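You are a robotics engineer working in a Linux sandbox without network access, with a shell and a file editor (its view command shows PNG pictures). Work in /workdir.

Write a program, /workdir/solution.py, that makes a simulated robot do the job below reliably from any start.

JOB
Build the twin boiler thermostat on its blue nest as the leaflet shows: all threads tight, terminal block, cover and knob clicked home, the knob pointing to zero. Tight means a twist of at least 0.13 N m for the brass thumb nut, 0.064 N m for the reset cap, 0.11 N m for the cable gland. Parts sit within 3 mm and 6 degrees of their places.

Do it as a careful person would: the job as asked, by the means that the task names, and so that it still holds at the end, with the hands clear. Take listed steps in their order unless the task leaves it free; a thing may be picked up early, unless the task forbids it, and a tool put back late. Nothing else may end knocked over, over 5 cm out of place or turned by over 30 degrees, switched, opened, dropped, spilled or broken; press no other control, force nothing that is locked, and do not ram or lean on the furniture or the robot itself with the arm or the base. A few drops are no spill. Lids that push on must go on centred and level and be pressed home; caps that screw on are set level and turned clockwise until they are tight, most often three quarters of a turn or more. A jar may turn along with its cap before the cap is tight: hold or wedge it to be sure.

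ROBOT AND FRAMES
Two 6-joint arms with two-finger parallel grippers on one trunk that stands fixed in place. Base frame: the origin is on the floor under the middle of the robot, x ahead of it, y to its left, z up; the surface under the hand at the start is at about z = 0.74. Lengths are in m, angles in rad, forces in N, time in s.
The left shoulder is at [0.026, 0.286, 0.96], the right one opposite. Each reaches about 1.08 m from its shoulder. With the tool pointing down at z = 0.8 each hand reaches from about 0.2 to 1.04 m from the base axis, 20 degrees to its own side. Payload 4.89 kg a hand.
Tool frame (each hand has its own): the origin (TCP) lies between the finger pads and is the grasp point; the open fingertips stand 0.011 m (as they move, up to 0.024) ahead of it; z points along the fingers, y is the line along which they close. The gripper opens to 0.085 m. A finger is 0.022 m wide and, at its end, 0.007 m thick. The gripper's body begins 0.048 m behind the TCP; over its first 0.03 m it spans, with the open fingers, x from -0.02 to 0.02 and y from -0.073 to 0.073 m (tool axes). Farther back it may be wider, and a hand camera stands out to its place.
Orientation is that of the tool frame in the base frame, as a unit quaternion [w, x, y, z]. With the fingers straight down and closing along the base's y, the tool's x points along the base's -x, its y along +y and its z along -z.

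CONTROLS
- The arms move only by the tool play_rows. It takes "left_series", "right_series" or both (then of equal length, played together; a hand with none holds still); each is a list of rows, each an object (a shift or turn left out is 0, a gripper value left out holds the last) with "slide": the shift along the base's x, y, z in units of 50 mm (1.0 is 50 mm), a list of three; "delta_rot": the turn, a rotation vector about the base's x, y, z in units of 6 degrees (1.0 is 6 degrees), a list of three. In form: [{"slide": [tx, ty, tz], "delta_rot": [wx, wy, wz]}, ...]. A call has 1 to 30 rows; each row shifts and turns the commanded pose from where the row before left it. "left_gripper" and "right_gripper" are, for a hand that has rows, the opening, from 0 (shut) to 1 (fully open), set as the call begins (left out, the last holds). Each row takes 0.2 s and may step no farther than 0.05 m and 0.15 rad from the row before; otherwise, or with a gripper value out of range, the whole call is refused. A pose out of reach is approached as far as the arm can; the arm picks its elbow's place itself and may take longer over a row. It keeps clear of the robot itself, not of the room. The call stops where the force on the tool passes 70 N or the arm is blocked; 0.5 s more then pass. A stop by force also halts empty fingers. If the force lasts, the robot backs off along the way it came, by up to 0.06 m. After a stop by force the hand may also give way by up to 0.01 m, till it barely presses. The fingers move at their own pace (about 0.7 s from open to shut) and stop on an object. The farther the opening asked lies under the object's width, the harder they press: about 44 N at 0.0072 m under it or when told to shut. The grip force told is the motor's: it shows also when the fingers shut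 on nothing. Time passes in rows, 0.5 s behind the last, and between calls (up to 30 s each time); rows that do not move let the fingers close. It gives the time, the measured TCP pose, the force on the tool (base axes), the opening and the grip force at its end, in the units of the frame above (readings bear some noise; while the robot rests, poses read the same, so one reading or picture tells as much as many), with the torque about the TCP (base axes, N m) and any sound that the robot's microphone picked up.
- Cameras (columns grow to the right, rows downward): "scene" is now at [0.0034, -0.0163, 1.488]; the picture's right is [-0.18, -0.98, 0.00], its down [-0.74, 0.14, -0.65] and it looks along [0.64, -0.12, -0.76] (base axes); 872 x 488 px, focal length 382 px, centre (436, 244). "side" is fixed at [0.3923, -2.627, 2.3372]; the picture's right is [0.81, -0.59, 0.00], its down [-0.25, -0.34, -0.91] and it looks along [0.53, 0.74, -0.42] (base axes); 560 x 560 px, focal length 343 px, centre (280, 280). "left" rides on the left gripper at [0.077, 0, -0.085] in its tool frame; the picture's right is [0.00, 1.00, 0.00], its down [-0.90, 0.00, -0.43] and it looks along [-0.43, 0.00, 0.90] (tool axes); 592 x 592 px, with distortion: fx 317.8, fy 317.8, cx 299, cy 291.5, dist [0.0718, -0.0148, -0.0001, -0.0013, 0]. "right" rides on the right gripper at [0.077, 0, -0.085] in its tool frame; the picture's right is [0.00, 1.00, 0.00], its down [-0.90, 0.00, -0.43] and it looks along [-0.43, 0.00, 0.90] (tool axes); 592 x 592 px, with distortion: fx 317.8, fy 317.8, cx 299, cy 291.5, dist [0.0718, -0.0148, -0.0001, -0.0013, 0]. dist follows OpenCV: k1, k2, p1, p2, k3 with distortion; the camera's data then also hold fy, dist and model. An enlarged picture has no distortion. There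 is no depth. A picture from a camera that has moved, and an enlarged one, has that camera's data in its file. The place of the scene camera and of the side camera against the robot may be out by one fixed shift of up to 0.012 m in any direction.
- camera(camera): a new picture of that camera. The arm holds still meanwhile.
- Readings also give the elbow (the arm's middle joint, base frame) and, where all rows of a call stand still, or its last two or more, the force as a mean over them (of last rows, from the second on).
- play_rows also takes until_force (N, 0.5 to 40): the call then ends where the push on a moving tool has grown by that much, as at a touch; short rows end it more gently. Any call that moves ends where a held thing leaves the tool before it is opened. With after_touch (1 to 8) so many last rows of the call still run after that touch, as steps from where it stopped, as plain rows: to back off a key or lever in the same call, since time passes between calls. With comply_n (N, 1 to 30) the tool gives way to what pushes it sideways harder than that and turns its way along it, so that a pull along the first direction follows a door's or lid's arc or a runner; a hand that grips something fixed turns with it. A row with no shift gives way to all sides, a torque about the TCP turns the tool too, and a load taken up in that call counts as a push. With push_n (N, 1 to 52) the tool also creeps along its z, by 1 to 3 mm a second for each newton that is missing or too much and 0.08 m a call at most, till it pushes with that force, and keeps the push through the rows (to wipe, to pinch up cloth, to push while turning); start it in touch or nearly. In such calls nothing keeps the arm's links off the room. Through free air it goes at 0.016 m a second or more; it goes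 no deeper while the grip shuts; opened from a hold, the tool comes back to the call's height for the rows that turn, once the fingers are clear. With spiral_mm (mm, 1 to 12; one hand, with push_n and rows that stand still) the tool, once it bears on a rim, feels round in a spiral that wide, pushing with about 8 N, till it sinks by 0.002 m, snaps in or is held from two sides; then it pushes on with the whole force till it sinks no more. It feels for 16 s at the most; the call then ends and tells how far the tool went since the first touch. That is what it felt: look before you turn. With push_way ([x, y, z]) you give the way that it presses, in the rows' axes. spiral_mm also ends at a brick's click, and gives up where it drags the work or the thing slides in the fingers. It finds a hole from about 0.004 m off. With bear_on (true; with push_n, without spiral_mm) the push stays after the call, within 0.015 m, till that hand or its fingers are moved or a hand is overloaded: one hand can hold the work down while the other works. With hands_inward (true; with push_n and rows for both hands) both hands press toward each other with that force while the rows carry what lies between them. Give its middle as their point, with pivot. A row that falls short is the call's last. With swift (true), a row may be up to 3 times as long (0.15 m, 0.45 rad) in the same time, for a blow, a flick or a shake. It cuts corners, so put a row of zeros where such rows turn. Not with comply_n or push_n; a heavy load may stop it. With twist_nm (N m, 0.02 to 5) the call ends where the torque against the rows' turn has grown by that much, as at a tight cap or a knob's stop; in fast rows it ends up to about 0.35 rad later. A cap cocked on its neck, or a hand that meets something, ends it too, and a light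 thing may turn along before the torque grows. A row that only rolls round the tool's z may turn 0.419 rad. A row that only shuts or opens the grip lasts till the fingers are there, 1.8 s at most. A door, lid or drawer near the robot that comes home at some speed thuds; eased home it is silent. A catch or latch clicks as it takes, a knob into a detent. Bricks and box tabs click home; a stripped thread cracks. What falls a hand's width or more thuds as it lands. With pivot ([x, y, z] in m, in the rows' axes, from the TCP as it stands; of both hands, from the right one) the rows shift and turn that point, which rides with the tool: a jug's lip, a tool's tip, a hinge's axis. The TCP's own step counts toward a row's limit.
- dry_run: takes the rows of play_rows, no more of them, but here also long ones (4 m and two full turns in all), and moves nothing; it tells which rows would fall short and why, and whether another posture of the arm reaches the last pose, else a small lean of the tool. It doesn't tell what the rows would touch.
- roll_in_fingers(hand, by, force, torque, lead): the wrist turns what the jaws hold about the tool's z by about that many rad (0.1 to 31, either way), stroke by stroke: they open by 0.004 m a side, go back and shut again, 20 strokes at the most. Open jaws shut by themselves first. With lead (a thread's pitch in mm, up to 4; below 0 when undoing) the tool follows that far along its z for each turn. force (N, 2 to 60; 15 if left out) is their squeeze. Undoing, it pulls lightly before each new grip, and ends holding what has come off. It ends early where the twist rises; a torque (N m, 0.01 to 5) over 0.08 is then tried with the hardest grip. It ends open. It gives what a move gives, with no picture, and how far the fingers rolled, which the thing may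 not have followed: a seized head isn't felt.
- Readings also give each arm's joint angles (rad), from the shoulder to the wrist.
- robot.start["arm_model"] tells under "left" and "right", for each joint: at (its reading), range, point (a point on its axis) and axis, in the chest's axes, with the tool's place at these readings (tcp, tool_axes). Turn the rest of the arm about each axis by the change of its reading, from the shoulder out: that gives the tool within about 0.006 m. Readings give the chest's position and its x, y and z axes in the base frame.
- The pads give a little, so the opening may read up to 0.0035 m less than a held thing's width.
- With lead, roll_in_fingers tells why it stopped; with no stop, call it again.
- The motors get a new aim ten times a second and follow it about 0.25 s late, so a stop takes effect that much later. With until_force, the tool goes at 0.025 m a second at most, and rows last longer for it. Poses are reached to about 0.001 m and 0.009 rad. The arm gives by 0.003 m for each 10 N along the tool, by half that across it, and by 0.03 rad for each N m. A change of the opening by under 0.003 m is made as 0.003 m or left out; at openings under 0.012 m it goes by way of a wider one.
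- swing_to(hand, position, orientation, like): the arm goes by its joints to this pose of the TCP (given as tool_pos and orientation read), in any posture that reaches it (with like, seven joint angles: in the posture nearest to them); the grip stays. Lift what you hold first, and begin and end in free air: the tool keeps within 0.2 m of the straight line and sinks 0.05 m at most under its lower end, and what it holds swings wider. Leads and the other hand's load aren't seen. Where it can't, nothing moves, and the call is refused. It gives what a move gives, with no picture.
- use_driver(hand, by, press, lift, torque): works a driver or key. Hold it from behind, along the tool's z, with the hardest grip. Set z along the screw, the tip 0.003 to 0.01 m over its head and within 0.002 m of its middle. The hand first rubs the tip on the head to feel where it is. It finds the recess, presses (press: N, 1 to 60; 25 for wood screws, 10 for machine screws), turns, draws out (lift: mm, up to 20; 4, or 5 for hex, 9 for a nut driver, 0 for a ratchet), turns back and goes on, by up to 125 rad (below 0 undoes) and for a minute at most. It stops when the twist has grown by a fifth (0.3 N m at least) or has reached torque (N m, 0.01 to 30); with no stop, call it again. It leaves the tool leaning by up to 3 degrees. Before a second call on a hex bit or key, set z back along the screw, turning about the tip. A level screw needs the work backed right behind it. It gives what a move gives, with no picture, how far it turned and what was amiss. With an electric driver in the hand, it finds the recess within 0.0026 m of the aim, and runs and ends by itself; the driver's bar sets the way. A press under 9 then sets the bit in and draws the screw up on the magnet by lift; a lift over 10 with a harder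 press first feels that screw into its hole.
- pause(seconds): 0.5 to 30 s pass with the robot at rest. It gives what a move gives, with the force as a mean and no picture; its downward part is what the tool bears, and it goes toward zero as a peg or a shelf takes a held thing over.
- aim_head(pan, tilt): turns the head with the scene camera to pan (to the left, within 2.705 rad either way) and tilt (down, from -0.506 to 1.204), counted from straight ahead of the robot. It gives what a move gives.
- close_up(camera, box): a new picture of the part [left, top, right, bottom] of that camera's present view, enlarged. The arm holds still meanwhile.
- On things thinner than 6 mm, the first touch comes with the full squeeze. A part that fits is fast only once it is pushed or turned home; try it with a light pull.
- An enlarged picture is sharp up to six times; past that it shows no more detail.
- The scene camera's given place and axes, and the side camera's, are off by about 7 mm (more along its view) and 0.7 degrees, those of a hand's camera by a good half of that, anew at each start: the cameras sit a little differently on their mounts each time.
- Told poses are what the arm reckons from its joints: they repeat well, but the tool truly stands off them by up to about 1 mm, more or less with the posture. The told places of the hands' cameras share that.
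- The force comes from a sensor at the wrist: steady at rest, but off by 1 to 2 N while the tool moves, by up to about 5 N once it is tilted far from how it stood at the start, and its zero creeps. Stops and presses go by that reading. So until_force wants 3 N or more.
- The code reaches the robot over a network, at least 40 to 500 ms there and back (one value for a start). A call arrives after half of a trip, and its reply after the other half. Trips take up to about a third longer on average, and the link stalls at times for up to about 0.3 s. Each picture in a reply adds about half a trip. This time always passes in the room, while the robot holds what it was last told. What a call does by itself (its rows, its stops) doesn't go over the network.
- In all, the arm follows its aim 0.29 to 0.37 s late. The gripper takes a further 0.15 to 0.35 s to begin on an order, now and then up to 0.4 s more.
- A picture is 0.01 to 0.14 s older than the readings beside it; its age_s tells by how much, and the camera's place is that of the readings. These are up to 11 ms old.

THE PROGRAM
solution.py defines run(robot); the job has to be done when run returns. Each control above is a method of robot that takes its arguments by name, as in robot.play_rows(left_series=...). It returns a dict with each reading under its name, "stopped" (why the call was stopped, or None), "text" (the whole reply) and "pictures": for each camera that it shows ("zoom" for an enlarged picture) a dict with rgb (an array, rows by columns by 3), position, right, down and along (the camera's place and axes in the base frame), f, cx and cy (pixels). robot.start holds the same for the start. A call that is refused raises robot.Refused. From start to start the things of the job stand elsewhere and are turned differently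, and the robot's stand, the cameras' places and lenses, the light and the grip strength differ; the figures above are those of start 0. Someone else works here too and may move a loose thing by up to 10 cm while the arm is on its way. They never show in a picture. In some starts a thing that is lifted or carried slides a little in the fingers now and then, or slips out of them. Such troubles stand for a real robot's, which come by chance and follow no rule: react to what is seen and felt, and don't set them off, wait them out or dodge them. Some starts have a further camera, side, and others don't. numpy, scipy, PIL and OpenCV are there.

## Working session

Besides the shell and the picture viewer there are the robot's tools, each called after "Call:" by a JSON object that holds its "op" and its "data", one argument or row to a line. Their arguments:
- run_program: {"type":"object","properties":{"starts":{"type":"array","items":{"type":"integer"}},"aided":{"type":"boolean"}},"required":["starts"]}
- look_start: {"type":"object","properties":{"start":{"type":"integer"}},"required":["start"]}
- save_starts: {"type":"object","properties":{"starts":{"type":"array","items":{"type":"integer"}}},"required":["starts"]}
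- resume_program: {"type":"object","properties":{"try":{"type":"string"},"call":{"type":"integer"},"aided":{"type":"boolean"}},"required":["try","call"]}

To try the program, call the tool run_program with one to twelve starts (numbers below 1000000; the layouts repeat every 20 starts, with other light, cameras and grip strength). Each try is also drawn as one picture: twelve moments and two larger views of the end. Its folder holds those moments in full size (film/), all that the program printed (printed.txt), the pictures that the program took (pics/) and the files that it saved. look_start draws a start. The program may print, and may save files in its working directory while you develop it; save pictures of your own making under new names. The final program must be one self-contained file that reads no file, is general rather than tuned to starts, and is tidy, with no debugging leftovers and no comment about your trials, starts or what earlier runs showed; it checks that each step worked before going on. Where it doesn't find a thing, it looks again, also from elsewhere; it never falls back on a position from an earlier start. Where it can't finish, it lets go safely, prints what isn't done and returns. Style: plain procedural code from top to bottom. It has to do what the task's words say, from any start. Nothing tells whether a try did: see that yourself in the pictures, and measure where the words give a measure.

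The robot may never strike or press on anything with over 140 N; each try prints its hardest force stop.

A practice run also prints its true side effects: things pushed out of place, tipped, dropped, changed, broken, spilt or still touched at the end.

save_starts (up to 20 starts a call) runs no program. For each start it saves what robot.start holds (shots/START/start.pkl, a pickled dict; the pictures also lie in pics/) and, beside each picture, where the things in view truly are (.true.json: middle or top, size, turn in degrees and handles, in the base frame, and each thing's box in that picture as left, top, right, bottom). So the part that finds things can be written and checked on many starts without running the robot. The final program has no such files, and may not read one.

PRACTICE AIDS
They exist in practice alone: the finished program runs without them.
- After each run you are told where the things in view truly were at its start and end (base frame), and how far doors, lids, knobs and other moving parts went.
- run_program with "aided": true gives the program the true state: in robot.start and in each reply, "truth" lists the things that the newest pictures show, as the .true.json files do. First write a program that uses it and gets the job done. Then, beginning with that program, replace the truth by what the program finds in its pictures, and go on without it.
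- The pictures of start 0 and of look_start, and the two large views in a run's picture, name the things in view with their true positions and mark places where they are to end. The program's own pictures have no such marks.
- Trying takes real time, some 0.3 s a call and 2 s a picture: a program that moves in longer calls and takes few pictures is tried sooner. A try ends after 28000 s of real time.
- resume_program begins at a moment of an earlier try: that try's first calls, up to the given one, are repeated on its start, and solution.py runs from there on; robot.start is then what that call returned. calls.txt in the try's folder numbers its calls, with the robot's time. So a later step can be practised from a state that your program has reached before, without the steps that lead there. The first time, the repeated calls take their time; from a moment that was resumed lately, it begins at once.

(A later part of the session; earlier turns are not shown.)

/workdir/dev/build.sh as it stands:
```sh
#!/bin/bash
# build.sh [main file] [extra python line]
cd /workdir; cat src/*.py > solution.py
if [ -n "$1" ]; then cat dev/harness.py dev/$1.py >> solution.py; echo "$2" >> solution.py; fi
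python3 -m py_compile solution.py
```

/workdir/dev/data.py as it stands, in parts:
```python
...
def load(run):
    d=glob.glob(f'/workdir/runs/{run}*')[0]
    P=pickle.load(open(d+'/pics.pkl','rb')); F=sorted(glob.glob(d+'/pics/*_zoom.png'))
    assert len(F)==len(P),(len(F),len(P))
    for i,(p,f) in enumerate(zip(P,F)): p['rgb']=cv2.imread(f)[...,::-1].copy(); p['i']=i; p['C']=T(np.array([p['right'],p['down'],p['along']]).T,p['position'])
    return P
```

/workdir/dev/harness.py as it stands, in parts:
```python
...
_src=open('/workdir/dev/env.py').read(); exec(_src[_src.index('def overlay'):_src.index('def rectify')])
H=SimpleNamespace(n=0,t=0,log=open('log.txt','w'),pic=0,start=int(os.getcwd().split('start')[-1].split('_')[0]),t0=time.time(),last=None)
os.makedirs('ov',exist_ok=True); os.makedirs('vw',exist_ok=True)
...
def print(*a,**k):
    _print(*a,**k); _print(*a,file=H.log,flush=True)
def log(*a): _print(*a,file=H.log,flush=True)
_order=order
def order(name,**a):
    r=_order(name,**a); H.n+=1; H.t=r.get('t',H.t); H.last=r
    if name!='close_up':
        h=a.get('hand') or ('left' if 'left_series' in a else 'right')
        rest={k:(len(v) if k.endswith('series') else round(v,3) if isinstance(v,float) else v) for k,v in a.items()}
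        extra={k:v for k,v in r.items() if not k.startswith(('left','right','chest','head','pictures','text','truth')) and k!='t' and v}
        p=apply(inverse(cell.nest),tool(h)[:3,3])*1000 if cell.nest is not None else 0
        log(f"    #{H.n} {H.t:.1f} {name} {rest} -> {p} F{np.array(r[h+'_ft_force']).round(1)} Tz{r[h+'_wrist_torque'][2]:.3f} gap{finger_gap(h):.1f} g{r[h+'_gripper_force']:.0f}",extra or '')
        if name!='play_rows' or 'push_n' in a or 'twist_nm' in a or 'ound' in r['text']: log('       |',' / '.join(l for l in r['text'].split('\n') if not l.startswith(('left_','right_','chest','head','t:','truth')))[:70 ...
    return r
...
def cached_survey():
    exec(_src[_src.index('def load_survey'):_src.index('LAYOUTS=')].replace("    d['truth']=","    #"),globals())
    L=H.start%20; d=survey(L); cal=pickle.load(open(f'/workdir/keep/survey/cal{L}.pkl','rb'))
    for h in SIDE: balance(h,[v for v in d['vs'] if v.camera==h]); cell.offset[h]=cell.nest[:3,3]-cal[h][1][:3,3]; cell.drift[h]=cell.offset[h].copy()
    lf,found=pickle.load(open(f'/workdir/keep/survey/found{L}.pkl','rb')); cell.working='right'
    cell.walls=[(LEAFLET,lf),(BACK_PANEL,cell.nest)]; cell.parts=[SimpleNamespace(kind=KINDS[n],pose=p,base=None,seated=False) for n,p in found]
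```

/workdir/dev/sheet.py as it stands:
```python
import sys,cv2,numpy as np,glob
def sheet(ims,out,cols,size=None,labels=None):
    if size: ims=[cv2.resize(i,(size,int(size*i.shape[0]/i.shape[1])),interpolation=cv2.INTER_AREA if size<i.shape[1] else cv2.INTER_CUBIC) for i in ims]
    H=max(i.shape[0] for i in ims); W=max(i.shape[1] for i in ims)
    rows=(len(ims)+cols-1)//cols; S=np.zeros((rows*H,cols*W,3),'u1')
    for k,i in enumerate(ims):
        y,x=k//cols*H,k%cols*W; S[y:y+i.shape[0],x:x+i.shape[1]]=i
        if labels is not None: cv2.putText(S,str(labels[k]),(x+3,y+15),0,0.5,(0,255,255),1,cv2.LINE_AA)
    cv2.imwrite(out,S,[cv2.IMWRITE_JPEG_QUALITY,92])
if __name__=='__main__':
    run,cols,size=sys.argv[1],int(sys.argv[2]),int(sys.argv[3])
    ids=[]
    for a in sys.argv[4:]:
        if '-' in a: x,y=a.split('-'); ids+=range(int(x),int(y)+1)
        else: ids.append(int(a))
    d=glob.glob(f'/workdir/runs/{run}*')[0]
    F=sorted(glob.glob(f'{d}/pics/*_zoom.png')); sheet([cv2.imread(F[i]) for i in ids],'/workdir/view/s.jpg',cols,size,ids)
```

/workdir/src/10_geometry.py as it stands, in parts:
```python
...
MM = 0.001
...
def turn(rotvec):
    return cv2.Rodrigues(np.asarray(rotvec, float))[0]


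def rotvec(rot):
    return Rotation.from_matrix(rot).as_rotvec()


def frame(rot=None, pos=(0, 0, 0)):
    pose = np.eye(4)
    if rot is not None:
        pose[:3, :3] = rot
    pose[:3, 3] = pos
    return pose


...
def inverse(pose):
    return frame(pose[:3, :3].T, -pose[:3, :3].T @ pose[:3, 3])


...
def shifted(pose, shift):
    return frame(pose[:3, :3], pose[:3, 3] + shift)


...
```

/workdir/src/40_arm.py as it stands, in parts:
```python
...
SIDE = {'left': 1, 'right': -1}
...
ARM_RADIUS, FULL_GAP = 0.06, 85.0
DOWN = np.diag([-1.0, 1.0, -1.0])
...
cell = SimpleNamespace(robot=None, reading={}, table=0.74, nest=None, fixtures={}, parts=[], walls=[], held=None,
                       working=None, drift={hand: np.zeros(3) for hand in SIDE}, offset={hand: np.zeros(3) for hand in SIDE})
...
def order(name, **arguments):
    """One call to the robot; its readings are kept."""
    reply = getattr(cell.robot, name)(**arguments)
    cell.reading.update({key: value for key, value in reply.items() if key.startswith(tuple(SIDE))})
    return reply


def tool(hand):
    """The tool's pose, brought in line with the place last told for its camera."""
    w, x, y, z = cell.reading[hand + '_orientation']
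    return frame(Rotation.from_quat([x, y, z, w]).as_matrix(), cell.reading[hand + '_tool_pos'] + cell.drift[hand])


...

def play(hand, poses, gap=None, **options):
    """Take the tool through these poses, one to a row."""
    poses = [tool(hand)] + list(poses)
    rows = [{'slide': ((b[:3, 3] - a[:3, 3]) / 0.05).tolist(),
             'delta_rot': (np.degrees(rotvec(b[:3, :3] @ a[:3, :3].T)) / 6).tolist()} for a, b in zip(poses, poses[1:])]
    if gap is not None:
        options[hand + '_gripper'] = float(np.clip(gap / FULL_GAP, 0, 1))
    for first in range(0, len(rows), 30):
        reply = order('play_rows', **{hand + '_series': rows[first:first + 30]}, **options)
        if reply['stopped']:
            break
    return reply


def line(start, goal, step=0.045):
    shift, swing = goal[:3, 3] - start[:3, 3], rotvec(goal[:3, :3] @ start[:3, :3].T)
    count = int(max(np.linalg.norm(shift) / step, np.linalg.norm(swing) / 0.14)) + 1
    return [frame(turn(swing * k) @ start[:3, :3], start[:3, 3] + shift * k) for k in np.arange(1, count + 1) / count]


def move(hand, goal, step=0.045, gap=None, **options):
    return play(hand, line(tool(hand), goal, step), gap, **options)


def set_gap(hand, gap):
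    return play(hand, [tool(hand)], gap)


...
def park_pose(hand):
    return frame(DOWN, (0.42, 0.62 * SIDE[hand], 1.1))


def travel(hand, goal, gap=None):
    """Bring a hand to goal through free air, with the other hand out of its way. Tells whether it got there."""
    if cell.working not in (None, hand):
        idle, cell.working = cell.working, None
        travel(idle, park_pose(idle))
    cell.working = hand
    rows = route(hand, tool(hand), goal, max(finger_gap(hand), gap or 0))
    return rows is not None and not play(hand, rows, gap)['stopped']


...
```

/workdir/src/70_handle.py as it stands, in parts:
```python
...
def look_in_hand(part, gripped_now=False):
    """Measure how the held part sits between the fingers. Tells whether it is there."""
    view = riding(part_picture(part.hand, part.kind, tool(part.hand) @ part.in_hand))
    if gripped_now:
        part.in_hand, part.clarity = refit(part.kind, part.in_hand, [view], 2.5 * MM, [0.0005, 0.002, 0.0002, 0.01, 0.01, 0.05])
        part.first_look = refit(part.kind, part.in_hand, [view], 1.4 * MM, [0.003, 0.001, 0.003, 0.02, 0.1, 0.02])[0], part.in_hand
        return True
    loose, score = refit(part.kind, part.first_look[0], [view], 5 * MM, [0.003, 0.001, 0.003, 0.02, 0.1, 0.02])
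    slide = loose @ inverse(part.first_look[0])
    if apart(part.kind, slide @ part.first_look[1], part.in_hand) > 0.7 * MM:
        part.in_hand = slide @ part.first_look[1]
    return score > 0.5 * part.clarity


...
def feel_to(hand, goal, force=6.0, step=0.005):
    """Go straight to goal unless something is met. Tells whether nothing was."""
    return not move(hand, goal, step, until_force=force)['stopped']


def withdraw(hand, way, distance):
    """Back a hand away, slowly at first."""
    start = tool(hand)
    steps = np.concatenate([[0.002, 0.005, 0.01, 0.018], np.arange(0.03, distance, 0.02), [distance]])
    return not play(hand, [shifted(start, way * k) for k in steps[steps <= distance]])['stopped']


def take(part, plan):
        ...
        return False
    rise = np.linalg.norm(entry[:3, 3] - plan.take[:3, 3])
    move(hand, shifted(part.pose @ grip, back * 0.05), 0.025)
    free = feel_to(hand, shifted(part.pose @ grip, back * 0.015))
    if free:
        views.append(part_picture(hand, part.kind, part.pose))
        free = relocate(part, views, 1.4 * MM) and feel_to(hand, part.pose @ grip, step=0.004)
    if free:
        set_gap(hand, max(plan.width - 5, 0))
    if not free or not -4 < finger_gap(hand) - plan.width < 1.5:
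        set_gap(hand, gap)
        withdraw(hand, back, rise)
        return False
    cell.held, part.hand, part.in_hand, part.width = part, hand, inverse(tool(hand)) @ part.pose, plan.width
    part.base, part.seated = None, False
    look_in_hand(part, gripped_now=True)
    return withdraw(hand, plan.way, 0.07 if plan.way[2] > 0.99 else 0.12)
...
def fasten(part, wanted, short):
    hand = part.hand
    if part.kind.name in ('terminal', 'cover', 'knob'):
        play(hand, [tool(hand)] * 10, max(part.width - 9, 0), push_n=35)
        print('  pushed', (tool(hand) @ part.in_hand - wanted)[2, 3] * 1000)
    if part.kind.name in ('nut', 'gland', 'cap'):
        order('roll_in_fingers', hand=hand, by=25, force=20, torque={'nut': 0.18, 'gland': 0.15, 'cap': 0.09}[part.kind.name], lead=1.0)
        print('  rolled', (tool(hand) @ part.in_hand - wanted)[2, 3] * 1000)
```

View /workdir/view/s.jpg

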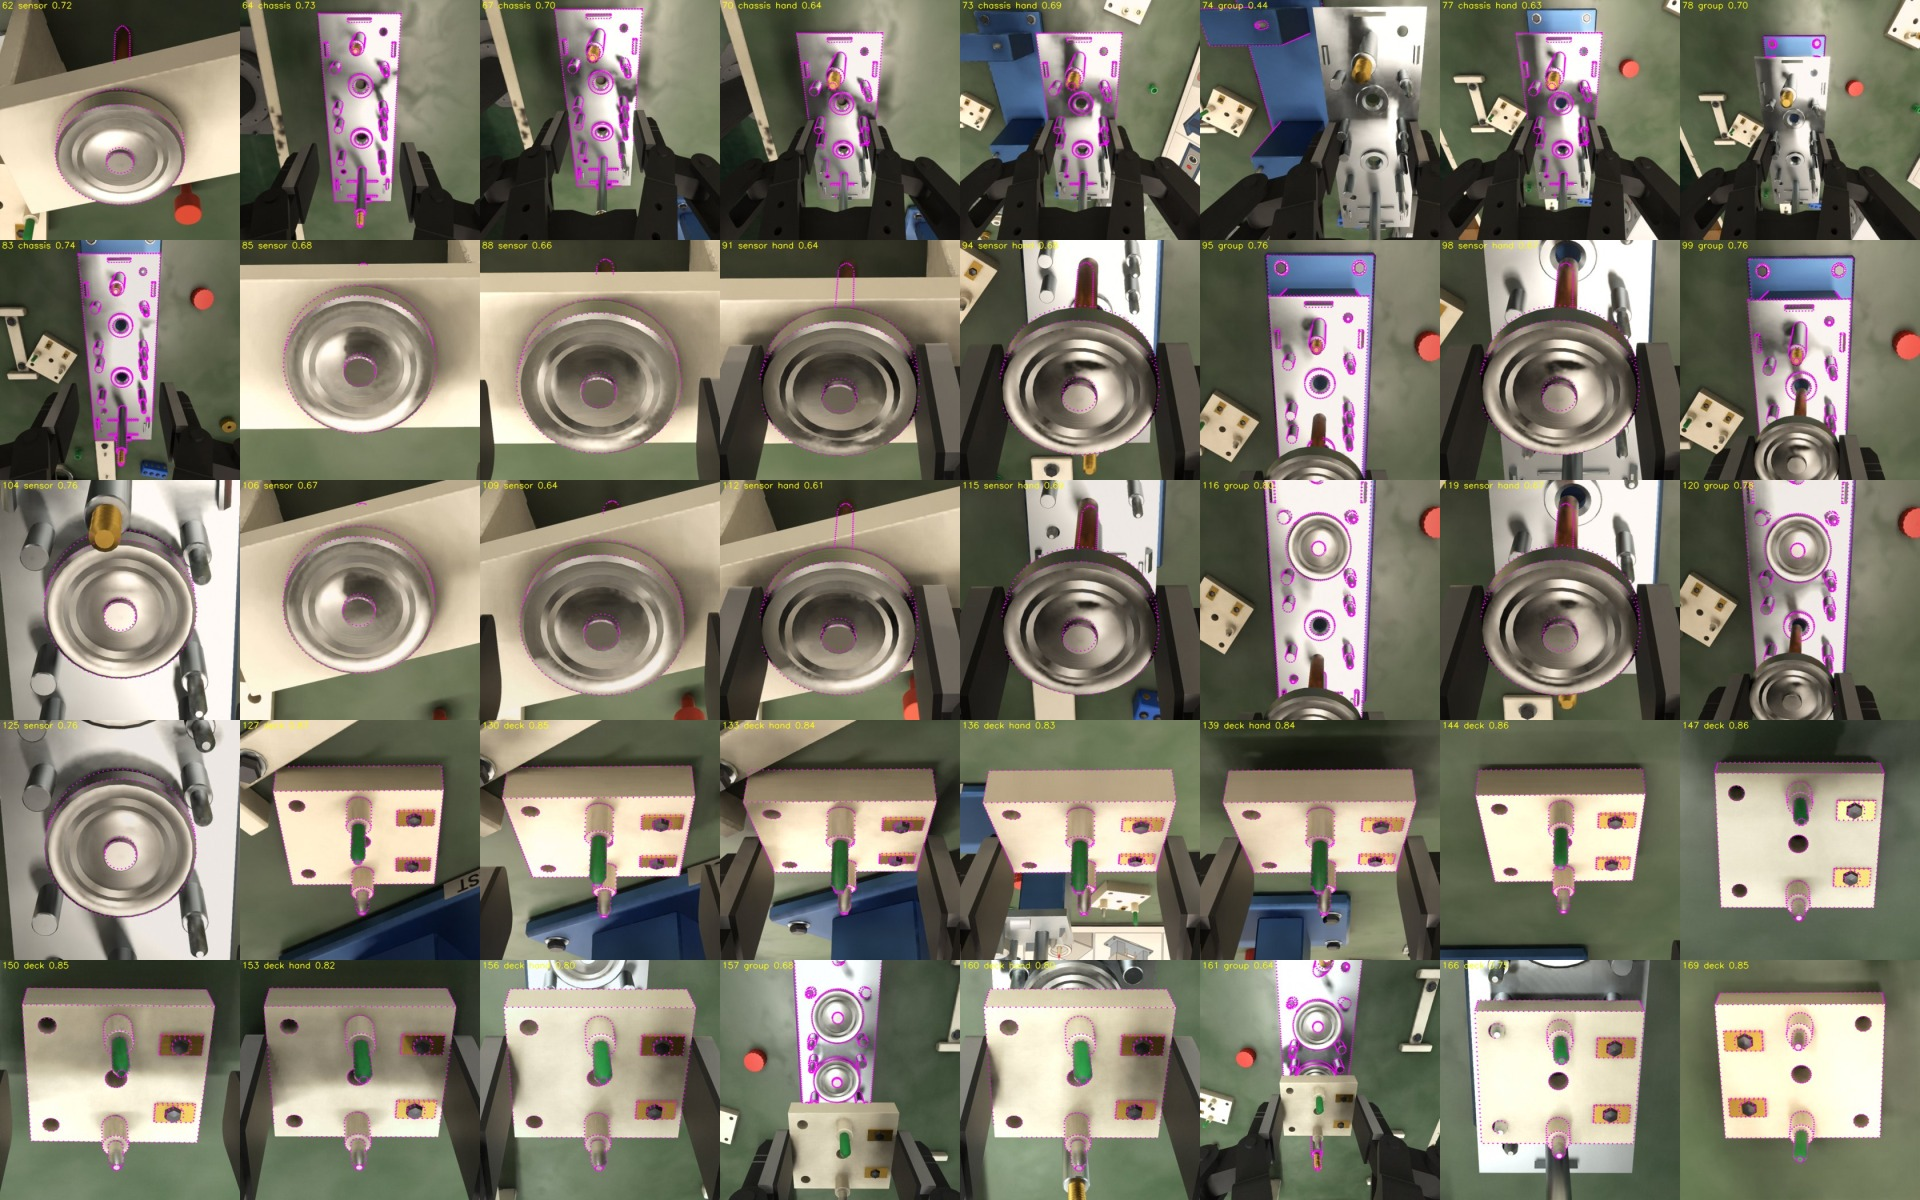

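```bash
cd /workdir && python3 - <<'E'
import pickle,glob,numpy as np
np.set_printoptions(precision=2,suppress=True)
for f in sorted(glob.glob('keep/ck/*.pkl')):
    st=pickle.load(open(f,'rb'))[0]; print(f,[(st['drift'][h]-st['offset'][h])*1000 for h in ('left','right')])
exec(open('/workdir/dev/env.py').read())
for f in sorted(glob.glob('runs/008_start23/vw/*'))[-48:]:
    d=pickle.load(open(f,'rb')); v=d['views'][-1]; T=inverse(d['nest'])@v['tool']; print(f.split('/')[-1],T[:3,3]*1000,np.degrees(rotvec(T[:3,:3]@DOWN.T)))
E
ls runs/008_start23/pics | tail -3; cat runs/008_start23/pics/$(ls runs/008_start23/pics | grep json | tail -1)
```

```text
keep/ck/20_34.30.pkl [array([0., 0., 0.]), array([ 0.34,  0.86, -0.94])]
keep/ck/23_108.20.pkl [array([1.51, 0.29, 0.09]), array([0., 0., 0.])]
keep/ck/23_137.30.pkl [array([ 1.04,  0.25, -0.03]), array([0., 0., 0.])]
keep/ck/23_171.40.pkl [array([ 1.13,  0.37, -0.16]), array([0., 0., 0.])]
keep/ck/23_205.60.pkl [array([ 1.09,  0.25, -0.04]), array([0., 0., 0.])]
keep/ck/23_238.40.pkl [array([1.35, 0.04, 0.02]), array([0., 0., 0.])]
keep/ck/23_274.00.pkl [array([1.35, 0.04, 0.02]), array([-0.05,  0.93, -1.04])]
keep/ck/23_313.40.pkl [array([1.14, 0.17, 0.06]), array([-0.05,  0.93, -1.04])]
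keep/ck/23_37.00.pkl [array([1.12, 0.51, 0.09]), array([0., 0., 0.])]
keep/ck/23_72.40.pkl [array([ 1.38,  0.76, -0.04]), array([0., 0., 0.])]
0073_0030_chassis.pkl [-10.721  89.429 129.578] [ 0.171  0.132 -0.018]
0074_0031_group.pkl [-11.132  89.454 129.675] [ 0.181  0.137 -0.007]
0077_0032_chassis.pkl [-10.516   0.068 115.263] [0.182 0.145 0.003]
0078_0033_group.pkl [-10.516   0.079 115.463] [0.188 0.145 0.007]
0083_0034_chassis.pkl [-12.155  -0.146 160.328] [0.166 0.17  0.008]
0085_0035_sensor.pkl [-270.026   80.027  156.43 ] [ 0.177  0.202 90.047]
0088_0036_sensor.pkl [-269.67    79.577  112.093] [-0.829  0.298 89.982]
0091_0037_sensor.pkl [-270.328   79.006   96.414] [-0.792  0.307 89.981]
0091_0038_sensor.pkl [-270.328   79.006   96.414] [-0.792  0.307 89.981]
0094_0039_sensor.pkl [-35.624   0.328 218.671] [0.106 0.214 0.283]
0095_0040_group.pkl [-35.843   0.395 218.753] [0.111 0.227 0.329]
0098_0041_sensor.pkl [-34.598  -0.095 172.284] [ 0.16   0.732 -0.171]
0099_0042_group.pkl [-34.698  -0.195 172.384] [ 0.163  0.732 -0.171]
0104_0043_sensor.pkl [-34.568   0.037 162.904] [ 0.205  0.714 -0.191]
0106_0044_sensor.pkl [-201.062   79.625  157.252] [-0.041 -0.128 75.356]
0109_0045_sensor.pkl [-201.298   78.762  111.534] [-1.573  0.66  74.784]
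0112_0046_sensor.pkl [-200.503   78.99    96.96 ] [-0.306  0.153 75.323]
0112_0047_sensor.pkl [-200.503   78.99    96.96 ] [-0.306  0.153 75.323]
0115_0048_sensor.pkl [ 12.117  -0.576 218.929] [ 0.042 -0.421  0.193]
0116_0049_group.pkl [ 12.266  -0.547 218.537] [0.103 0.088 0.217]
0119_0050_sensor.pkl [ 12.015   0.111 173.217] [-0.981  0.861  0.211]
0120_0051_group.pkl [ 11.993   0.114 173.211] [-0.985  0.872  0.213]
0125_0052_sensor.pkl [ 13.151  -0.391 164.027] [0.631 0.699 0.27 ]
0127_0053_deck.pkl [   4.915 -116.319  100.22 ] [ 13.978 -27.722  52.8  ]
0130_0054_deck.pkl [ 25.151 -88.667  39.941] [ 13.966 -27.679  52.761]
0133_0055_deck.pkl [ 30.398 -82.857  27.231] [ 14.516 -27.835  53.12 ]
0133_0056_deck.pkl [ 30.398 -82.857  27.231] [ 14.516 -27.835  53.12 ]
0136_0057_deck.pkl [-100.183 -125.501  101.664] [ 24.138 -23.469  87.691]
0139_0058_deck.pkl [ -99.976 -125.22    34.9  ] [ 24.095 -23.455  87.646]
0144_0059_deck.pkl [ -98.894 -156.258   78.988] [ 24.03  -23.234  88.167]
0147_0060_deck.pkl [-100.288 -131.457   98.068] [ 0.027 -0.058 90.002]
0150_0061_deck.pkl [-100.376 -129.87    38.765] [ 0.037 -0.039 90.491]
0153_0062_deck.pkl [-100.374 -130.063   23.679] [ 0.024 -0.064 89.998]
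0153_0063_deck.pkl [-100.374 -130.063   23.679] [ 0.024 -0.064 89.998]
0156_0064_deck.pkl [-36.749   0.016 184.785] [ -0.134   0.305 179.778]
0157_0065_group.pkl [-36.868  -0.02  184.802] [ -0.114   0.291 179.734]
0160_0066_deck.pkl [-36.996   0.634 134.223] [   0.085   -0.271 -179.768]
0161_0067_group.pkl [-36.996   0.637 134.323] [   0.085   -0.273 -179.774]
0166_0068_deck.pkl [-36.706   0.728 175.556] [ -0.395   0.027 179.813]
0169_0069_deck.pkl [-114.277  139.951   98.09 ] [ -0.043  -0.445 159.399]
0172_0070_deck.pkl [-112.707  141.218   38.336] [  0.01   -0.38  158.902]
0175_0071_deck.pkl [-113.134  141.652   23.122] [ -0.111   0.201 159.413]
0175_0072_deck.pkl [-113.134  141.652   23.122] [ -0.111   0.201 159.413]
0178_0073_deck.pkl [  2.079  -0.65  184.574] [0.198 0.142 0.115]
0179_0074_group.pkl [  1.889  -0.37  185.163] [ 0.209  0.141 -0.353]
0182_0075_deck.pkl [  2.027   0.648 135.507] [ 0.349  0.186 -0.348]
0183_0076_group.pkl [  2.016   0.652 135.593] [ 0.348  0.192 -0.343]
0188_0077_deck.pkl [  1.527   0.957 174.726] [ 0.313  0.782 -0.007]
216_zoom.png
221_zoom.json
221_zoom.png
{"position": [0.6222, 0.0248, 1.0009], "right": [1.0, -0.0004, 0.0055], "down": [-0.0027, -0.9084, 0.4181], "along": [0.0048, -0.4181, -0.9083], "f": 1514.6, "cx": 359.8, "cy": 194.4, "age_s": 0.107}
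```

```bash
cd /workdir && cat > dev/sub.py <<'E'
def sub(f,a,b,n=1):
    f=f if f.startswith('/') else '/workdir/'+f
    s=open(f).read(); assert a in s,(f,a); open(f,'w').write(s.replace(a,b) if n==0 else s.replace(a,b,n))
def between(f,a,b,new):
    """replace from the start of a up to (not including) b; b=None: to the end"""
    f=f if f.startswith('/') else '/workdir/'+f
    s=open(f).read(); i=s.index(a); j=len(s) if b is None else s.index(b,i+1); open(f,'w').write(s[:i]+new+s[j:])
E
python3 - <<'E'
import sys; sys.path.insert(0,'/workdir/dev')
from sub import *
between('src/40_arm.py','def play(','def line(','''def play(hand, poses, gap=None, **options):
    """Take the tool through these poses, one to a row. Tells whether it got to the last."""
    poses = [tool(hand)] + list(poses)
    rows = [{'slide': ((b[:3, 3] - a[:3, 3]) / 0.05).tolist(),
             'delta_rot': (np.degrees(rotvec(b[:3, :3] @ a[:3, :3].T)) / 6).tolist()} for a, b in zip(poses, poses[1:])]
    if gap is not None:
        options[hand + '_gripper'] = float(np.clip(gap / FULL_GAP, 0, 1))
    for first in range(0, len(rows), 30):
        stopped = order('play_rows', **{hand + '_series': rows[first:first + 30]}, **options)['stopped']
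        error = inverse(poses[min(first + 30, len(rows))]) @ tool(hand)
        if stopped or np.linalg.norm(error[:3, 3]) > 5 * MM or np.linalg.norm(rotvec(error[:3, :3])) > 0.06:
            return False
    return True


''')
sub('src/40_arm.py',"not play(hand, rows, gap)['stopped']","play(hand, rows, gap)")
sub('src/70_handle.py',"not move(hand, goal, step, until_force=force)['stopped']","move(hand, goal, step, until_force=force)")
sub('src/70_handle.py',"not play(hand, [shifted(start, way * k) for k in steps[steps <= distance]])['stopped']","play(hand, [shifted(start, way * k) for k in steps[steps <= distance]])")
sub('src/70_handle.py',"set_gap(hand, max(plan.width - 5, 0))","set_gap(hand, 0)")
sub('src/70_handle.py',"part.in_hand) > 0.7 * MM","part.in_hand) > (4 if part.kind.name == 'sensor' else 1.5) * MM")
sub('src/70_handle.py',"[tool(hand)] * 10, max(part.width - 9, 0), push_n=35)","[tool(hand)] * 10, push_n=35)")
sub('dev/harness.py',"    r=_order(name,**a); H.n+=1;","""    hh=a.get('hand') or a.get('camera') or ('left' if 'left_series' in a else 'right')
    raw=lambda:frame(Rotation.from_quat(np.roll(cell.reading[hh+'_orientation'],-1)).as_matrix(),cell.reading[hh+'_tool_pos'])
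    if hh in SIDE and hh not in H.cmd: H.cmd[hh]=raw()
    r=_order(name,**a); err=''
    if hh in SIDE:
        for row in a.get(hh+'_series',[]): H.cmd[hh]=frame(turn(np.radians(6*np.array(row['delta_rot'])))@H.cmd[hh][:3,:3],H.cmd[hh][:3,3]+.05*np.array(row['slide']))
        err=f"e{(raw()-H.cmd[hh])[:3,3]*1000}{np.degrees(rotvec(raw()[:3,:3]@H.cmd[hh][:3,:3].T))}"
        if r['stopped'] or 'push_n' in a or name=='roll_in_fingers' or np.linalg.norm((raw()-H.cmd[hh])[:3,3])>.005: H.cmd[hh]=raw(); err+='!'
        if name=='close_up': log('      pic',err)
    H.n+=1;""")
sub('dev/harness.py',"H=SimpleNamespace(n=0,","H=SimpleNamespace(cmd={},n=0,")
sub('dev/harness.py',"""g{r[h+'_gripper_force']:.0f}",extra or '')""","""g{r[h+'_gripper_force']:.0f} {err}",{k:str(v)[:90] for k,v in extra.items()} or '')""")
sub('dev/harness.py',"or 'ound' in r['text']:","or 'ound' in r['text'] or ('!' in err and not r['stopped']):")
sub('dev/harness.py',"cell.working='right'\n","cell.working='right'; travel('left',park_pose('left')); travel('right',park_pose('right'))\n")
sub('dev/harness.py',"lf,found=pickle.load(open(f'/workdir/keep/survey/found{L}.pkl','rb')); cell.working='right'; travel('left',park_pose('left')); travel('right',park_pose('right'))\n","lf,found=pickle.load(open(f'/workdir/keep/survey/found{L}.pkl','rb'))\n")
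sub('dev/harness.py',"seated=False) for n,p in found]\n","seated=False) for n,p in found]\n    travel('left',park_pose('left')); cell.working=None; travel('right',park_pose('right')); cell.working=None\n")
E
dev/build.sh main1 "UPTO=20 if H.start==23 else 13"
```

```text
(no output)
```

Call:
{"op": "resume_program", "data": {
  "try": "008_start23",
  "call": 188
}}

```text
start 23: the program ran to its end; ended at 1251 s after 404 calls; force stops 0; side effects: none; picture: runs/009_start23/film.png
truly, at the start (base frame, m): thermostat chassis middle [0.495, 0.185, 0.783], turned -90.0 degrees; bulb sensor middle [0.619, -0.082, 0.786], turned 140.0 degrees; ceramic switch deck middle [0.765, 0.073, 0.755], turned 69.0 degrees; push pin middle [0.783, 0.155, 0.75], turned 74.0 degrees; copper contact blade middle [0.83, 0.252, 0.744], turned -145.0 degrees; return spring middle [0.811, -0.041, 0.747], turned -151.0 degrees; bulb sensor middle [0.582, 0.138, 0.751], turned 51.0 degrees; ceramic switch deck middle [0.534, -0.078, 0.755], turned 144.0 degrees; push pin middle [0.633, 0.344, 0.75], turned 14.0 degrees; copper contact blade middle [0.459, 0.324, 0.744], turned -73.0 degrees; return spring middle [0.55, -0.236, 0.747], turned -138.0 degrees; spindle bridge middle [0.517, -0.31, 0.766], turned -16.0 degrees; dial bezel middle [0.513, -0.29, 0.744], turned 145.0 degrees; terminal block middle [0.665, -0.272, 0.748], turned -106.0 degrees; brass thumb nut middle [0.448, -0.441, 0.745], turned 54.0 degrees; brass thumb nut middle [0.766, -0.184, 0.745], turned 74.0 degrees
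truly, at the end (base frame, m): thermostat chassis middle [0.62, -0.05, 0.845], turned -90.0 degrees; bulb sensor middle [0.62, -0.015, 0.791], turned 51.0 degrees; ceramic switch deck middle [0.62, -0.063, 0.847], turned -89.0 degrees; push pin middle [0.62, -0.062, 0.84], turned 16.0 degrees; copper contact blade middle [0.62, -0.062, 0.855], turned 91.0 degrees; return spring middle [0.619, -0.031, 0.859], turned -135.0 degrees; bulb sensor middle [0.62, -0.062, 0.791], turned -14.0 degrees; ceramic switch deck middle [0.62, -0.014, 0.847], turned -91.0 degrees; push pin middle [0.62, -0.014, 0.84], turned -61.0 degrees; copper contact blade middle [0.62, -0.015, 0.855], turned -90.0 degrees; dial bezel middle [0.62, -0.014, 0.891], turned 129.0 degrees; brass thumb nut middle [0.62, -0.098, 0.878], turned 65.0 degrees; thermostat cover middle [0.62, -0.05, 0.854], turned -90.0 degrees; pointer knob middle [0.62, -0.015, 0.901], turned -91.0 degrees; reset cap middle [0.62, -0.062, 0.895], turned 120.0 degrees; cable gland middle [0.62, -0.114, 0.898], turned 150.0 degrees
89] right w40 z6.6 0>0 way1.0 n1 to nest c7 1s
  short 2.63
  pushed -2.167372150484681
  there True 0.6812427043207894
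CHECKPOINT call 339 t 554.20 terminal
  [339 t554 r1155] plan bridge at [ 259.81 -103.36   26.27] right w31 z1.8 1>0 way1.0 n1 to nest c7 2s
  short -0.42
  there True 1.6311751705113575
CHECKPOINT call 360 t 587.80 bridge
  [360 t588 r1250] plan nut at [ 390.9  -172.02    4.75] right w20 z3.7 1>0 way1.0 n1 to nest c8 0s
  short 4.8
  rolled 2.7165119361221013
  there True 2.4045827454979998
CHECKPOINT call 382 t 685.00 nut
  [382 t685 r1575] plan nut at [133.82 146.57   5.5 ] right w20 z3.7 1>0 way1.0 n1 to nest c7 0s
  short 5.38
  rolled 3.6795708456792697
  there True 2.963486780909534
CHECKPOINT call 404 t 781.40 nut
  [404 t781 r1908] plan cover at [268.05 145.38  29.25] right w71 z35.6 45>45 way1.0 n3 to None c21 15s
  short -0.02
  there True 2.0031009394120716
CHECKPOINT call 423 t 825.40 hop
  [423 t825 r2017] plan cover at [279.11 130.59  87.47] right w58 z63.1 45>45 way1.0 n2 to None c13 14s
  short -0.11
  there True 1.0243532697104494
CHECKPOINT call 442 t 869.00 hop
  [442 t869 r2115] plan cover at [380.19  40.19  37.93] right w58 z51.0 0>0 way1.0 n1 to nest c6 0s
  short 0.29
  pushed -1.616530736039623
  there True 1.1263981415049955
CHECKPOINT call 464 t 909.40 cover
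  [464 t909 r2244] plan gland at [380.87 -80.15  11.17] right w23 z12.2 61>30 way1.0 n2 to gland ring c15 3s
  short 0.71
  there True 0.7792482510980739
CHECKPOINT call 485 t 944.50 hop
  [485 t944 r2319] plan gland at [ 325.   -125.     19.25] right w23 z11.3 0>0 way1.0 n1 to nest c6 0s
  short 4.38
  rolled 0.7815537976676445
  there True 2.0002026996441216
CHECKPOINT call 507 t 1040.70 gland
  [507 t1041 r2690] plan cap at [-43.34  84.96   8.11] right w21 z5.8 15>15 way1.0 n2 to None c14 4s
  short -0.04
  there True 1.176141433124519
CHECKPOINT call 527 t 1081.00 hop
  [527 t1081 r2759] plan cap at [369.34  30.95   7.48] right w21 z5.0 0>0 way1.0 n1 to nest c6 1s
  short 3.09
  rolled 1.388566275038805
  there True 0.24704061323400944
CHECKPOINT call 549 t 1175.90 cap
  [549 t1176 r3115] plan bezel at [ 239.85 -106.57    3.6 ] right w44 z1.7 1>0 way1.0 n1 to nest c8 0s
  short 2.06
  there True 1.0868616722120636
CHECKPOINT call 570 t 1212.80 bezel
  [570 t1213 r3198] plan knob at [501.99  17.61  10.69] right w28 z7.5 1>0 way1.0 n1 to nest c6 1s
  short 2.85
  pushed -2.5456103961698506
  there True 2.3866834472469693
CHECKPOINT call 592 t 1250.90 knob
```

```bash
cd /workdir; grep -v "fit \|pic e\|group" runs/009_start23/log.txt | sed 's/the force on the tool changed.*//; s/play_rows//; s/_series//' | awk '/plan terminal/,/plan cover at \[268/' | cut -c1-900
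```

```text
  [317 t520 r1056] plan terminal at [221.69  45.3    7.89] right w40 z6.6 0>0 way1.0 n1 to nest c7 1s
    #318 524.2  {'right': 7, 'right_gripper': 0.541} -> [222.25  45.65  99.41] F[ 0.   0.4 -0.2] Tz0.000 gap46.4 g0 e[ 0.65 -0.08  0.61][ 0.13 -0.11 -0.35] 
    #320 525.9  {'right': 1} -> [222.65  44.44  78.55] F[ 0.5 -0.2  0.1] Tz0.010 gap46.4 g0 e[0.26 0.04 0.01][ 0.3  -0.13 -0.17] 
    #321 528.1  {'right': 7, 'until_force': 6.0} -> [222.86  45.04  44.35] F[ 0.1 -0.3 -0.1] Tz0.010 gap46.4 g0 e[ 0.49 -0.11  0.21][-0.09 -0.   -0.5 ] 
    #323 530.2  {'right': 4, 'until_force': 6.0} -> [222.97  44.99  30.  ] F[-0.2  0.  -0.2] Tz0.010 gap46.4 g0 e[ 0.64 -0.08  0.12][ 0.    0.07 -0.35] 
    #324 532.3  {'right': 1, 'right_gripper': 0.0} -> [223.07  45.09  30.3 ] F[ 0.3  0.2 -0.1] Tz0.000 gap40.0 g41 e[ 0.74 -0.18  0.42][-0.02 -0.09 -0.35] 
    #326 535.5  {'right': 8} -> [223.43  44.9   99.78] F[ 0.3 -0.4 -0.8] Tz-0.020 gap40.0 g41 e[ 0.74 -0.28  0.22][ 0.    0.07 -0.35] 
    #327 537.6  {'right': 6} -> [ 70.94  -1.04 190.78] F[ 0.6 -0.5 -0.8] Tz-0.020 gap40.0 g41 e[-0.14  0.13  0.71][-0.    0.1  -0.43] 
    #330 540.6  {'right': 3} -> [ 72.23   1.21 127.08] F[ 0.5 -0.4  0. ] Tz0.010 gap40.0 g41 e[ 0.91 -0.71  0.15][ 0.03  0.08 -0.19] 
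    #331 542.0  {'right': 3, 'until_force': 6.0} -> [ 70.93   0.01 112.68] F[ 0.3 -0.1 -0.1] Tz0.010 gap40.0 g41 e[ 0.76 -0.26  0.18][-0.03  0.14 -0.43] 
    #334 544.7  {'right': 1} -> [ 71.01  -0.24 113.01] F[ 0.5 -0.4 -0.2] Tz0.010 gap40.0 g40 e[0.3  0.28 0.31][-0.1   0.17 -0.63] 
    #335 546.5  {'right': 6, 'until_force': 8} -> [ 72.11   0.16 107.51] F[ 0.4 -0.3 -0.1] Tz0.000 gap40.0 g41 e[ 0.24 -0.29  9.94][-0.    0.05 -0.34]! {'stopped': 'stopped in row 5 (right hand): 
  short 2.63
    #336 549.2  {'right': 10, 'push_n': 35} -> [ 71.81  -0.04 102.71] F[-8.6 -4.6 33.6] Tz0.010 gap40.0 g41 e[-0.2  0.3 -4.8][ 0.08 -0.24 -0.  ]! {'heard': 'snap'}
       | right joints allow a turn about the tool's z of: [4.363, -1.745] / heard: snap
  pushed -2.167372150484681
    #337 551.4  {'right': 1, 'right_gripper': 0.541} -> [ 71.81   0.36 102.81] F[ 0.1 -0.9  0.2] Tz-0.010 gap45.4 g0 e[0.4 0.  0.1][-0.    0.16  0.  ] 
    #338 554.2  {'right': 7} -> [ 71.81  -0.04 147.81] F[ 0.2 -0.6 -0.5] Tz-0.020 gap46.4 g0 e[  0.17   0.34 -14.9 ][0.16 0.33 0.  ]! 
       | right joints allow a turn about the tool's z of: [4.363, -1.745]
  there True 0.6812427043207894
CHECKPOINT call 339 t 554.20 terminal
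  [339 t554 r1155] plan bridge at [ 259.81 -103.36   26.27] right w31 z1.8 1>0 way1.0 n1 to nest c7 2s
    #340 560.8  {'right': 15, 'right_gripper': 0.438} -> [ 259.12 -101.88  103.2 ] F[ 0.4  0.2 -0.8] Tz-0.020 gap37.1 g0 e[ 0.85 -0.2   0.25][-0.19  0.   -0.1 ] 
    #342 562.4  {'right': 1} -> [ 259.12 -104.06   82.37] F[ 0.  -0.1  0. ] Tz0.000 gap37.1 g0 e[0.54 0.04 0.14][-0.14  0.2   0.04] 
    #343 564.6  {'right': 7, 'until_force': 6.0} -> [ 260.12 -104.16   47.47] F[ 0.3 -0.3  0.1] Tz0.010 gap37.1 g0 e[ 0.41 -0.31  0.12][-0.1   0.4   0.18] 
    #345 566.6  {'right': 4, 'until_force': 6.0} -> [ 259.78 -103.83   32.48] F[ 0.3 -0.1  0. ] Tz-0.010 gap37.1 g0 e[ 0.67 -0.13 -0.02][-0.23  0.1  -0.13] 
    #346 568.0  {'right': 1, 'right_gripper': 0.0} -> [ 259.78 -103.83   32.58] F[0.5 0.1 0.3] Tz-0.010 gap30.7 g41 e[ 0.67 -0.13  0.08][-0.24 -0.01 -0.13] 
    #348 571.0  {'right': 8} -> [ 259.78 -103.87  102.37] F[ 0.7 -0.4 -2.6] Tz-0.030 gap30.7 g41 e[ 0.27 -0.13 -0.32][-0.24 -0.01 -0.24] 
    #349 574.1  {'right': 11} -> [-11.36  50.86 181.55] F[ 0.2 -0.7 -1.3] Tz-0.020 gap30.7 g41 e[ 1.01 -0.28  0.07][ 0.32 -0.02 -0.37] 
    #352 577.6  {'right': 3} -> [-12.04  -0.25 183.41] F[ 0.5 -0.7 -2.2] Tz-0.010 gap30.7 g41 e[ 0.75 -0.65 -0.57][0.15 0.23 0.12] 
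    #353 578.9  {'right': 3, 'until_force': 6.0} -> [-12.14  -0.35 169.31] F[ 0.  -0.5 -1.7] Tz-0.010 gap30.7 g41 e[ 0.39 -0.92 -0.32][-0.03  0.    0.05] 
    #356 581.7  {'right': 1} -> [-12.49   1.05 169.4 ] F[ 0.3 -0.2 -1. ] Tz0.010 gap30.7 g41 e[ 1.31 -0.99 -0.24][ 0.3   0.28 -0.03] 
    #357 584.3  {'right': 9, 'until_force': 8} -> [-12.89   0.15 151.9 ] F[ 0.3 -0.9 -0.3] Tz-0.010 gap30.7 g41 e[ 1.33 -0.66  6.35][-0.28 -0.   -0.03]! {'stopped': 'stopped in row 9 (right hand): 
  short -0.42
    #358 585.6  {'right': 1, 'right_gripper': 0.438} -> [-12.69   0.15 151.9 ] F[ 0.3 -0.6  0.1] Tz-0.010 gap37.1 g0 e[ 0.  -0.2  0. ][ 0.57 -0.08  0.  ] 
    #359 587.8  {'right': 7} -> [-12.69  -0.05 212.  ] F[ 0.  -0.6 -0.6] Tz-0.040 gap37.1 g0 e[ 0.05 -0.79  0.1 ][ 0.57 -0.08  0.  ] 
  there True 1.6311751705113575
CHECKPOINT call 360 t 587.80 bridge
  [360 t588 r1250] plan nut at [ 390.9  -172.02    4.75] right w20 z3.7 1>0 way1.0 n1 to nest c8 0s
    #361 592.5  {'right': 13, 'right_gripper': 0.302} -> [ 390.32 -170.88  101.97] F[ 0.7 -0.1 -0.5] Tz-0.030 gap25.9 g0 e[-1.13 -0.25 -0.32][-0.13  0.47 -0.33] 
    #363 594.3  {'right': 2} -> [ 390.27 -170.21   77.45] F[ 0.  -0.3  0.4] Tz-0.020 gap25.9 g0 e[-0.85  0.13 -0.01][-0.01  0.58  0.03] 
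    #364 596.7  {'right': 8, 'until_force': 6.0} -> [ 390.27 -170.81   41.85] F[ 0.2 -0.1 -0.3] Tz-0.010 gap25.9 g0 e[-0.34  0.53 -0.3 ][-0.01  0.24 -0.19] 
    #366 598.8  {'right': 4, 'until_force': 6.0} -> [ 390.8  -171.53   27.56] F[ 0.4 -0.3  0.2] Tz0.010 gap25.9 g0 e[-0.26  0.36  0.24][ 0.1   0.47 -0.29] 
    #367 600.1  {'right': 1, 'right_gripper': 0.0} -> [ 390.7  -171.53   27.56] F[ 0.7 -0.7  0.5] Tz0.000 gap19.5 g41 e[-0.26  0.46  0.24][0.1  0.47 0.28] 
    #369 603.1  {'right': 8} -> [ 390.62 -171.62   97.72] F[ 0.4 -0.5 -1. ] Tz-0.030 gap19.5 g41 e[-0.26  0.46  0.64][0.1  0.47 0.28] 
    #370 607.5  {'right': 13} -> [-70.43   0.46 201.1 ] F[ 0.3 -0.6 -0.7] Tz-0.010 gap19.5 g40 e[ 0.29 -0.84  0.06][-0.34  0.29 -0.13] 
    #373 611.4  {'right': 2} -> [-71.86   0.26 187.04] F[ 0.4 -0.4 -0.2] Tz0.000 gap19.5 g41 e[ 0.37 -0.69  0.15][-0.39 -0.16 -0.11] 
    #374 613.0  {'right': 4, 'until_force': 6.0} -> [-72.66   0.26 171.74] F[ 0.5 -0.1  0. ] Tz0.000 gap19.5 g41 e[ 0.45  0.27 -0.07][-0.45 -0.03 -0.  ] 
    #377 615.7  {'right': 1} -> [-71.83  -0.7  171.73] F[ 1.2 -0.3 -0.4] Tz0.010 gap19.5 g41 e[-0.39  0.46 -0.26][-0.49  0.11  0.01] 
    #378 617.5  {'right': 8, 'until_force': 8} -> [-71.83   0.59 161.73] F[ 0.  -0.4  0.1] Tz0.000 gap19.5 g41 e[ 0.07  0.66 11.54][-0.54  0.25  0.12]! {'stopped': 'stopped in row 6 (right hand): 
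  short 4.8
    #379 681.4 roll_in_fingers {'hand': 'right', 'by': 25, 'force': 20, 'torque': 0.18, 'lead': 1.0} -> [-71.43   0.49 159.63] F[ 0.6 -0.1 -0.4] Tz-0.020 gap29.4 g0 e[-0.1 -0.4 -2.1][  1.81   0.88 159.81]! {'fingers rolled': '19.199', 'strokes': '7'}
       | fingers rolled: 19.199 / strokes: 7
  rolled 2.7165119361221013
    #380 682.9  {'right': 1, 'right_gripper': 0.302} -> [-71.43   0.49 159.63] F[ 0.4 -0.3 -0.4] Tz-0.020 gap25.6 g0 e[0. 0. 0.][0. 0. 0.] 
    #381 685.0  {'right': 7} -> [-71.33   1.3  219.53] F[-0.2 -0.7 -1.3] Tz-0.020 gap25.6 g0 e[-0.32 -0.28 -0.09][0. 0. 0.] 
  there True 2.4045827454979998
CHECKPOINT call 382 t 685.00 nut
  [382 t685 r1575] plan nut at [133.82 146.57   5.5 ] right w20 z3.7 1>0 way1.0 n1 to nest c7 0s
    #383 692.0  {'right': 25, 'right_gripper': 0.302} -> [132.48 145.3  102.1 ] F[ 0.2 -0.5 -0.2] Tz-0.020 gap25.6 g0 e[-1.19 -0.59 -1.14][0.3  0.25 0.02] 
    #385 693.7  {'right': 1} -> [133.48 145.99  78.25] F[ 0.6 -0.6  0.1] Tz-0.010 gap25.6 g0 e[-1.31 -0.77 -0.4 ][ 0.1   0.13 -0.06] 
    #386 696.0  {'right': 8, 'until_force': 6.0} -> [134.78 146.39  41.65] F[ 0.9 -0.6 -0.2] Tz0.010 gap25.6 g0 e[-1.18 -1.66 -1.26][-0.1   0.02  0.37] 
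    #388 698.2  {'right': 4, 'until_force': 6.0} -> [133.26 146.32  27.78] F[ 0.4 -0.4 -0.1] Tz0.000 gap25.6 g0 e[-1.21 -0.84 -0.96][-0.29 -0.1   0.29] 
    #389 699.7  {'right': 1, 'right_gripper': 0.0} -> [133.46 146.32  27.88] F[ 0.5 -0.6 -0.2] Tz-0.020 gap19.5 g40 e[-1.21 -1.04 -0.86][ 0.28 -0.17  0.23] 
    #391 702.7  {'right': 8} -> [133.64 145.72  97.71] F[ 0.8 -0.7 -0.8] Tz-0.040 gap19.5 g41 e[-1.71 -1.24 -1.16][-0.11  0.27  0.29] 
    #392 704.8  {'right': 6} -> [ 47.08   0.2  201.41] F[ 0.5 -0.6 -0.5] Tz-0.020 gap19.5 g41 e[-1.92 -0.71 -1.37][-0.14  0.31  0.24] 
    #395 708.4  {'right': 2} -> [ 48.74   0.66 187.42] F[ 0.  -0.3  0. ] Tz-0.010 gap19.5 g41 e[-1.61 -1.1  -1.2 ][0.18 0.32 0.  ] 
    #396 710.0  {'right': 4, 'until_force': 6.0} -> [ 48.44   0.46 172.12] F[ 0.5 -0.5  0.2] Tz-0.030 gap19.5 g41 e[-1.5  -1.18 -1.34][0.03 0.33 0.23] 
    #399 713.2  {'right': 1} -> [ 48.68   0.49 171.9 ] F[ 0.3 -0.9  0.3] Tz-0.010 gap19.5 g41 e[-1.34 -1.46 -1.55][ 0.31  0.3  -0.03] 
    #400 715.2  {'right': 8, 'until_force': 8} -> [ 48.28  -0.01 162.5 ] F[ 0.8 -0.9  0.5] Tz0.000 gap19.5 g40 e[-1.67 -1.33 10.83][ 0.21 -0.07  0.18]! {'stopped': 'stopped in row 7 (right hand): 
  short 5.38
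    #401 777.7 roll_in_fingers {'hand': 'right', 'by': 25, 'force': 20, 'torque': 0.18, 'lead': 1.0} -> [ 47.68  -0.11 160.8 ] F[ 0.  -0.9  0. ] Tz-0.030 gap29.4 g0 e[-0.1  0.6 -1.7][   0.51   -0.2  -160.21]! {'fingers rolled': '18.5', 'strokes': '7'}
       | fingers rolled: 18.5 / strokes: 7
  rolled 3.6795708456792697
    #402 779.2  {'right': 1, 'right_gripper': 0.302} -> [ 47.68  -0.11 160.8 ] F[ 0.2 -0.8  0.2] Tz-0.020 gap25.6 g0 e[0. 0. 0.][0. 0. 0.] 
    #403 781.4  {'right': 7} -> [ 47.08  -0.2  221.  ] F[ 0.8 -0.8 -0.9] Tz-0.050 gap25.6 g0 e[-0.22  0.01  0.2 ][-0.06 -0.15  0.  ] 
  there True 2.963486780909534
CHECKPOINT call 404 t 781.40 nut
  [404 t781 r1908] plan cover at [268.05 145.38  29.25] right w71 z35.6 45>45 way1.0 n3 to None c21 15s
```

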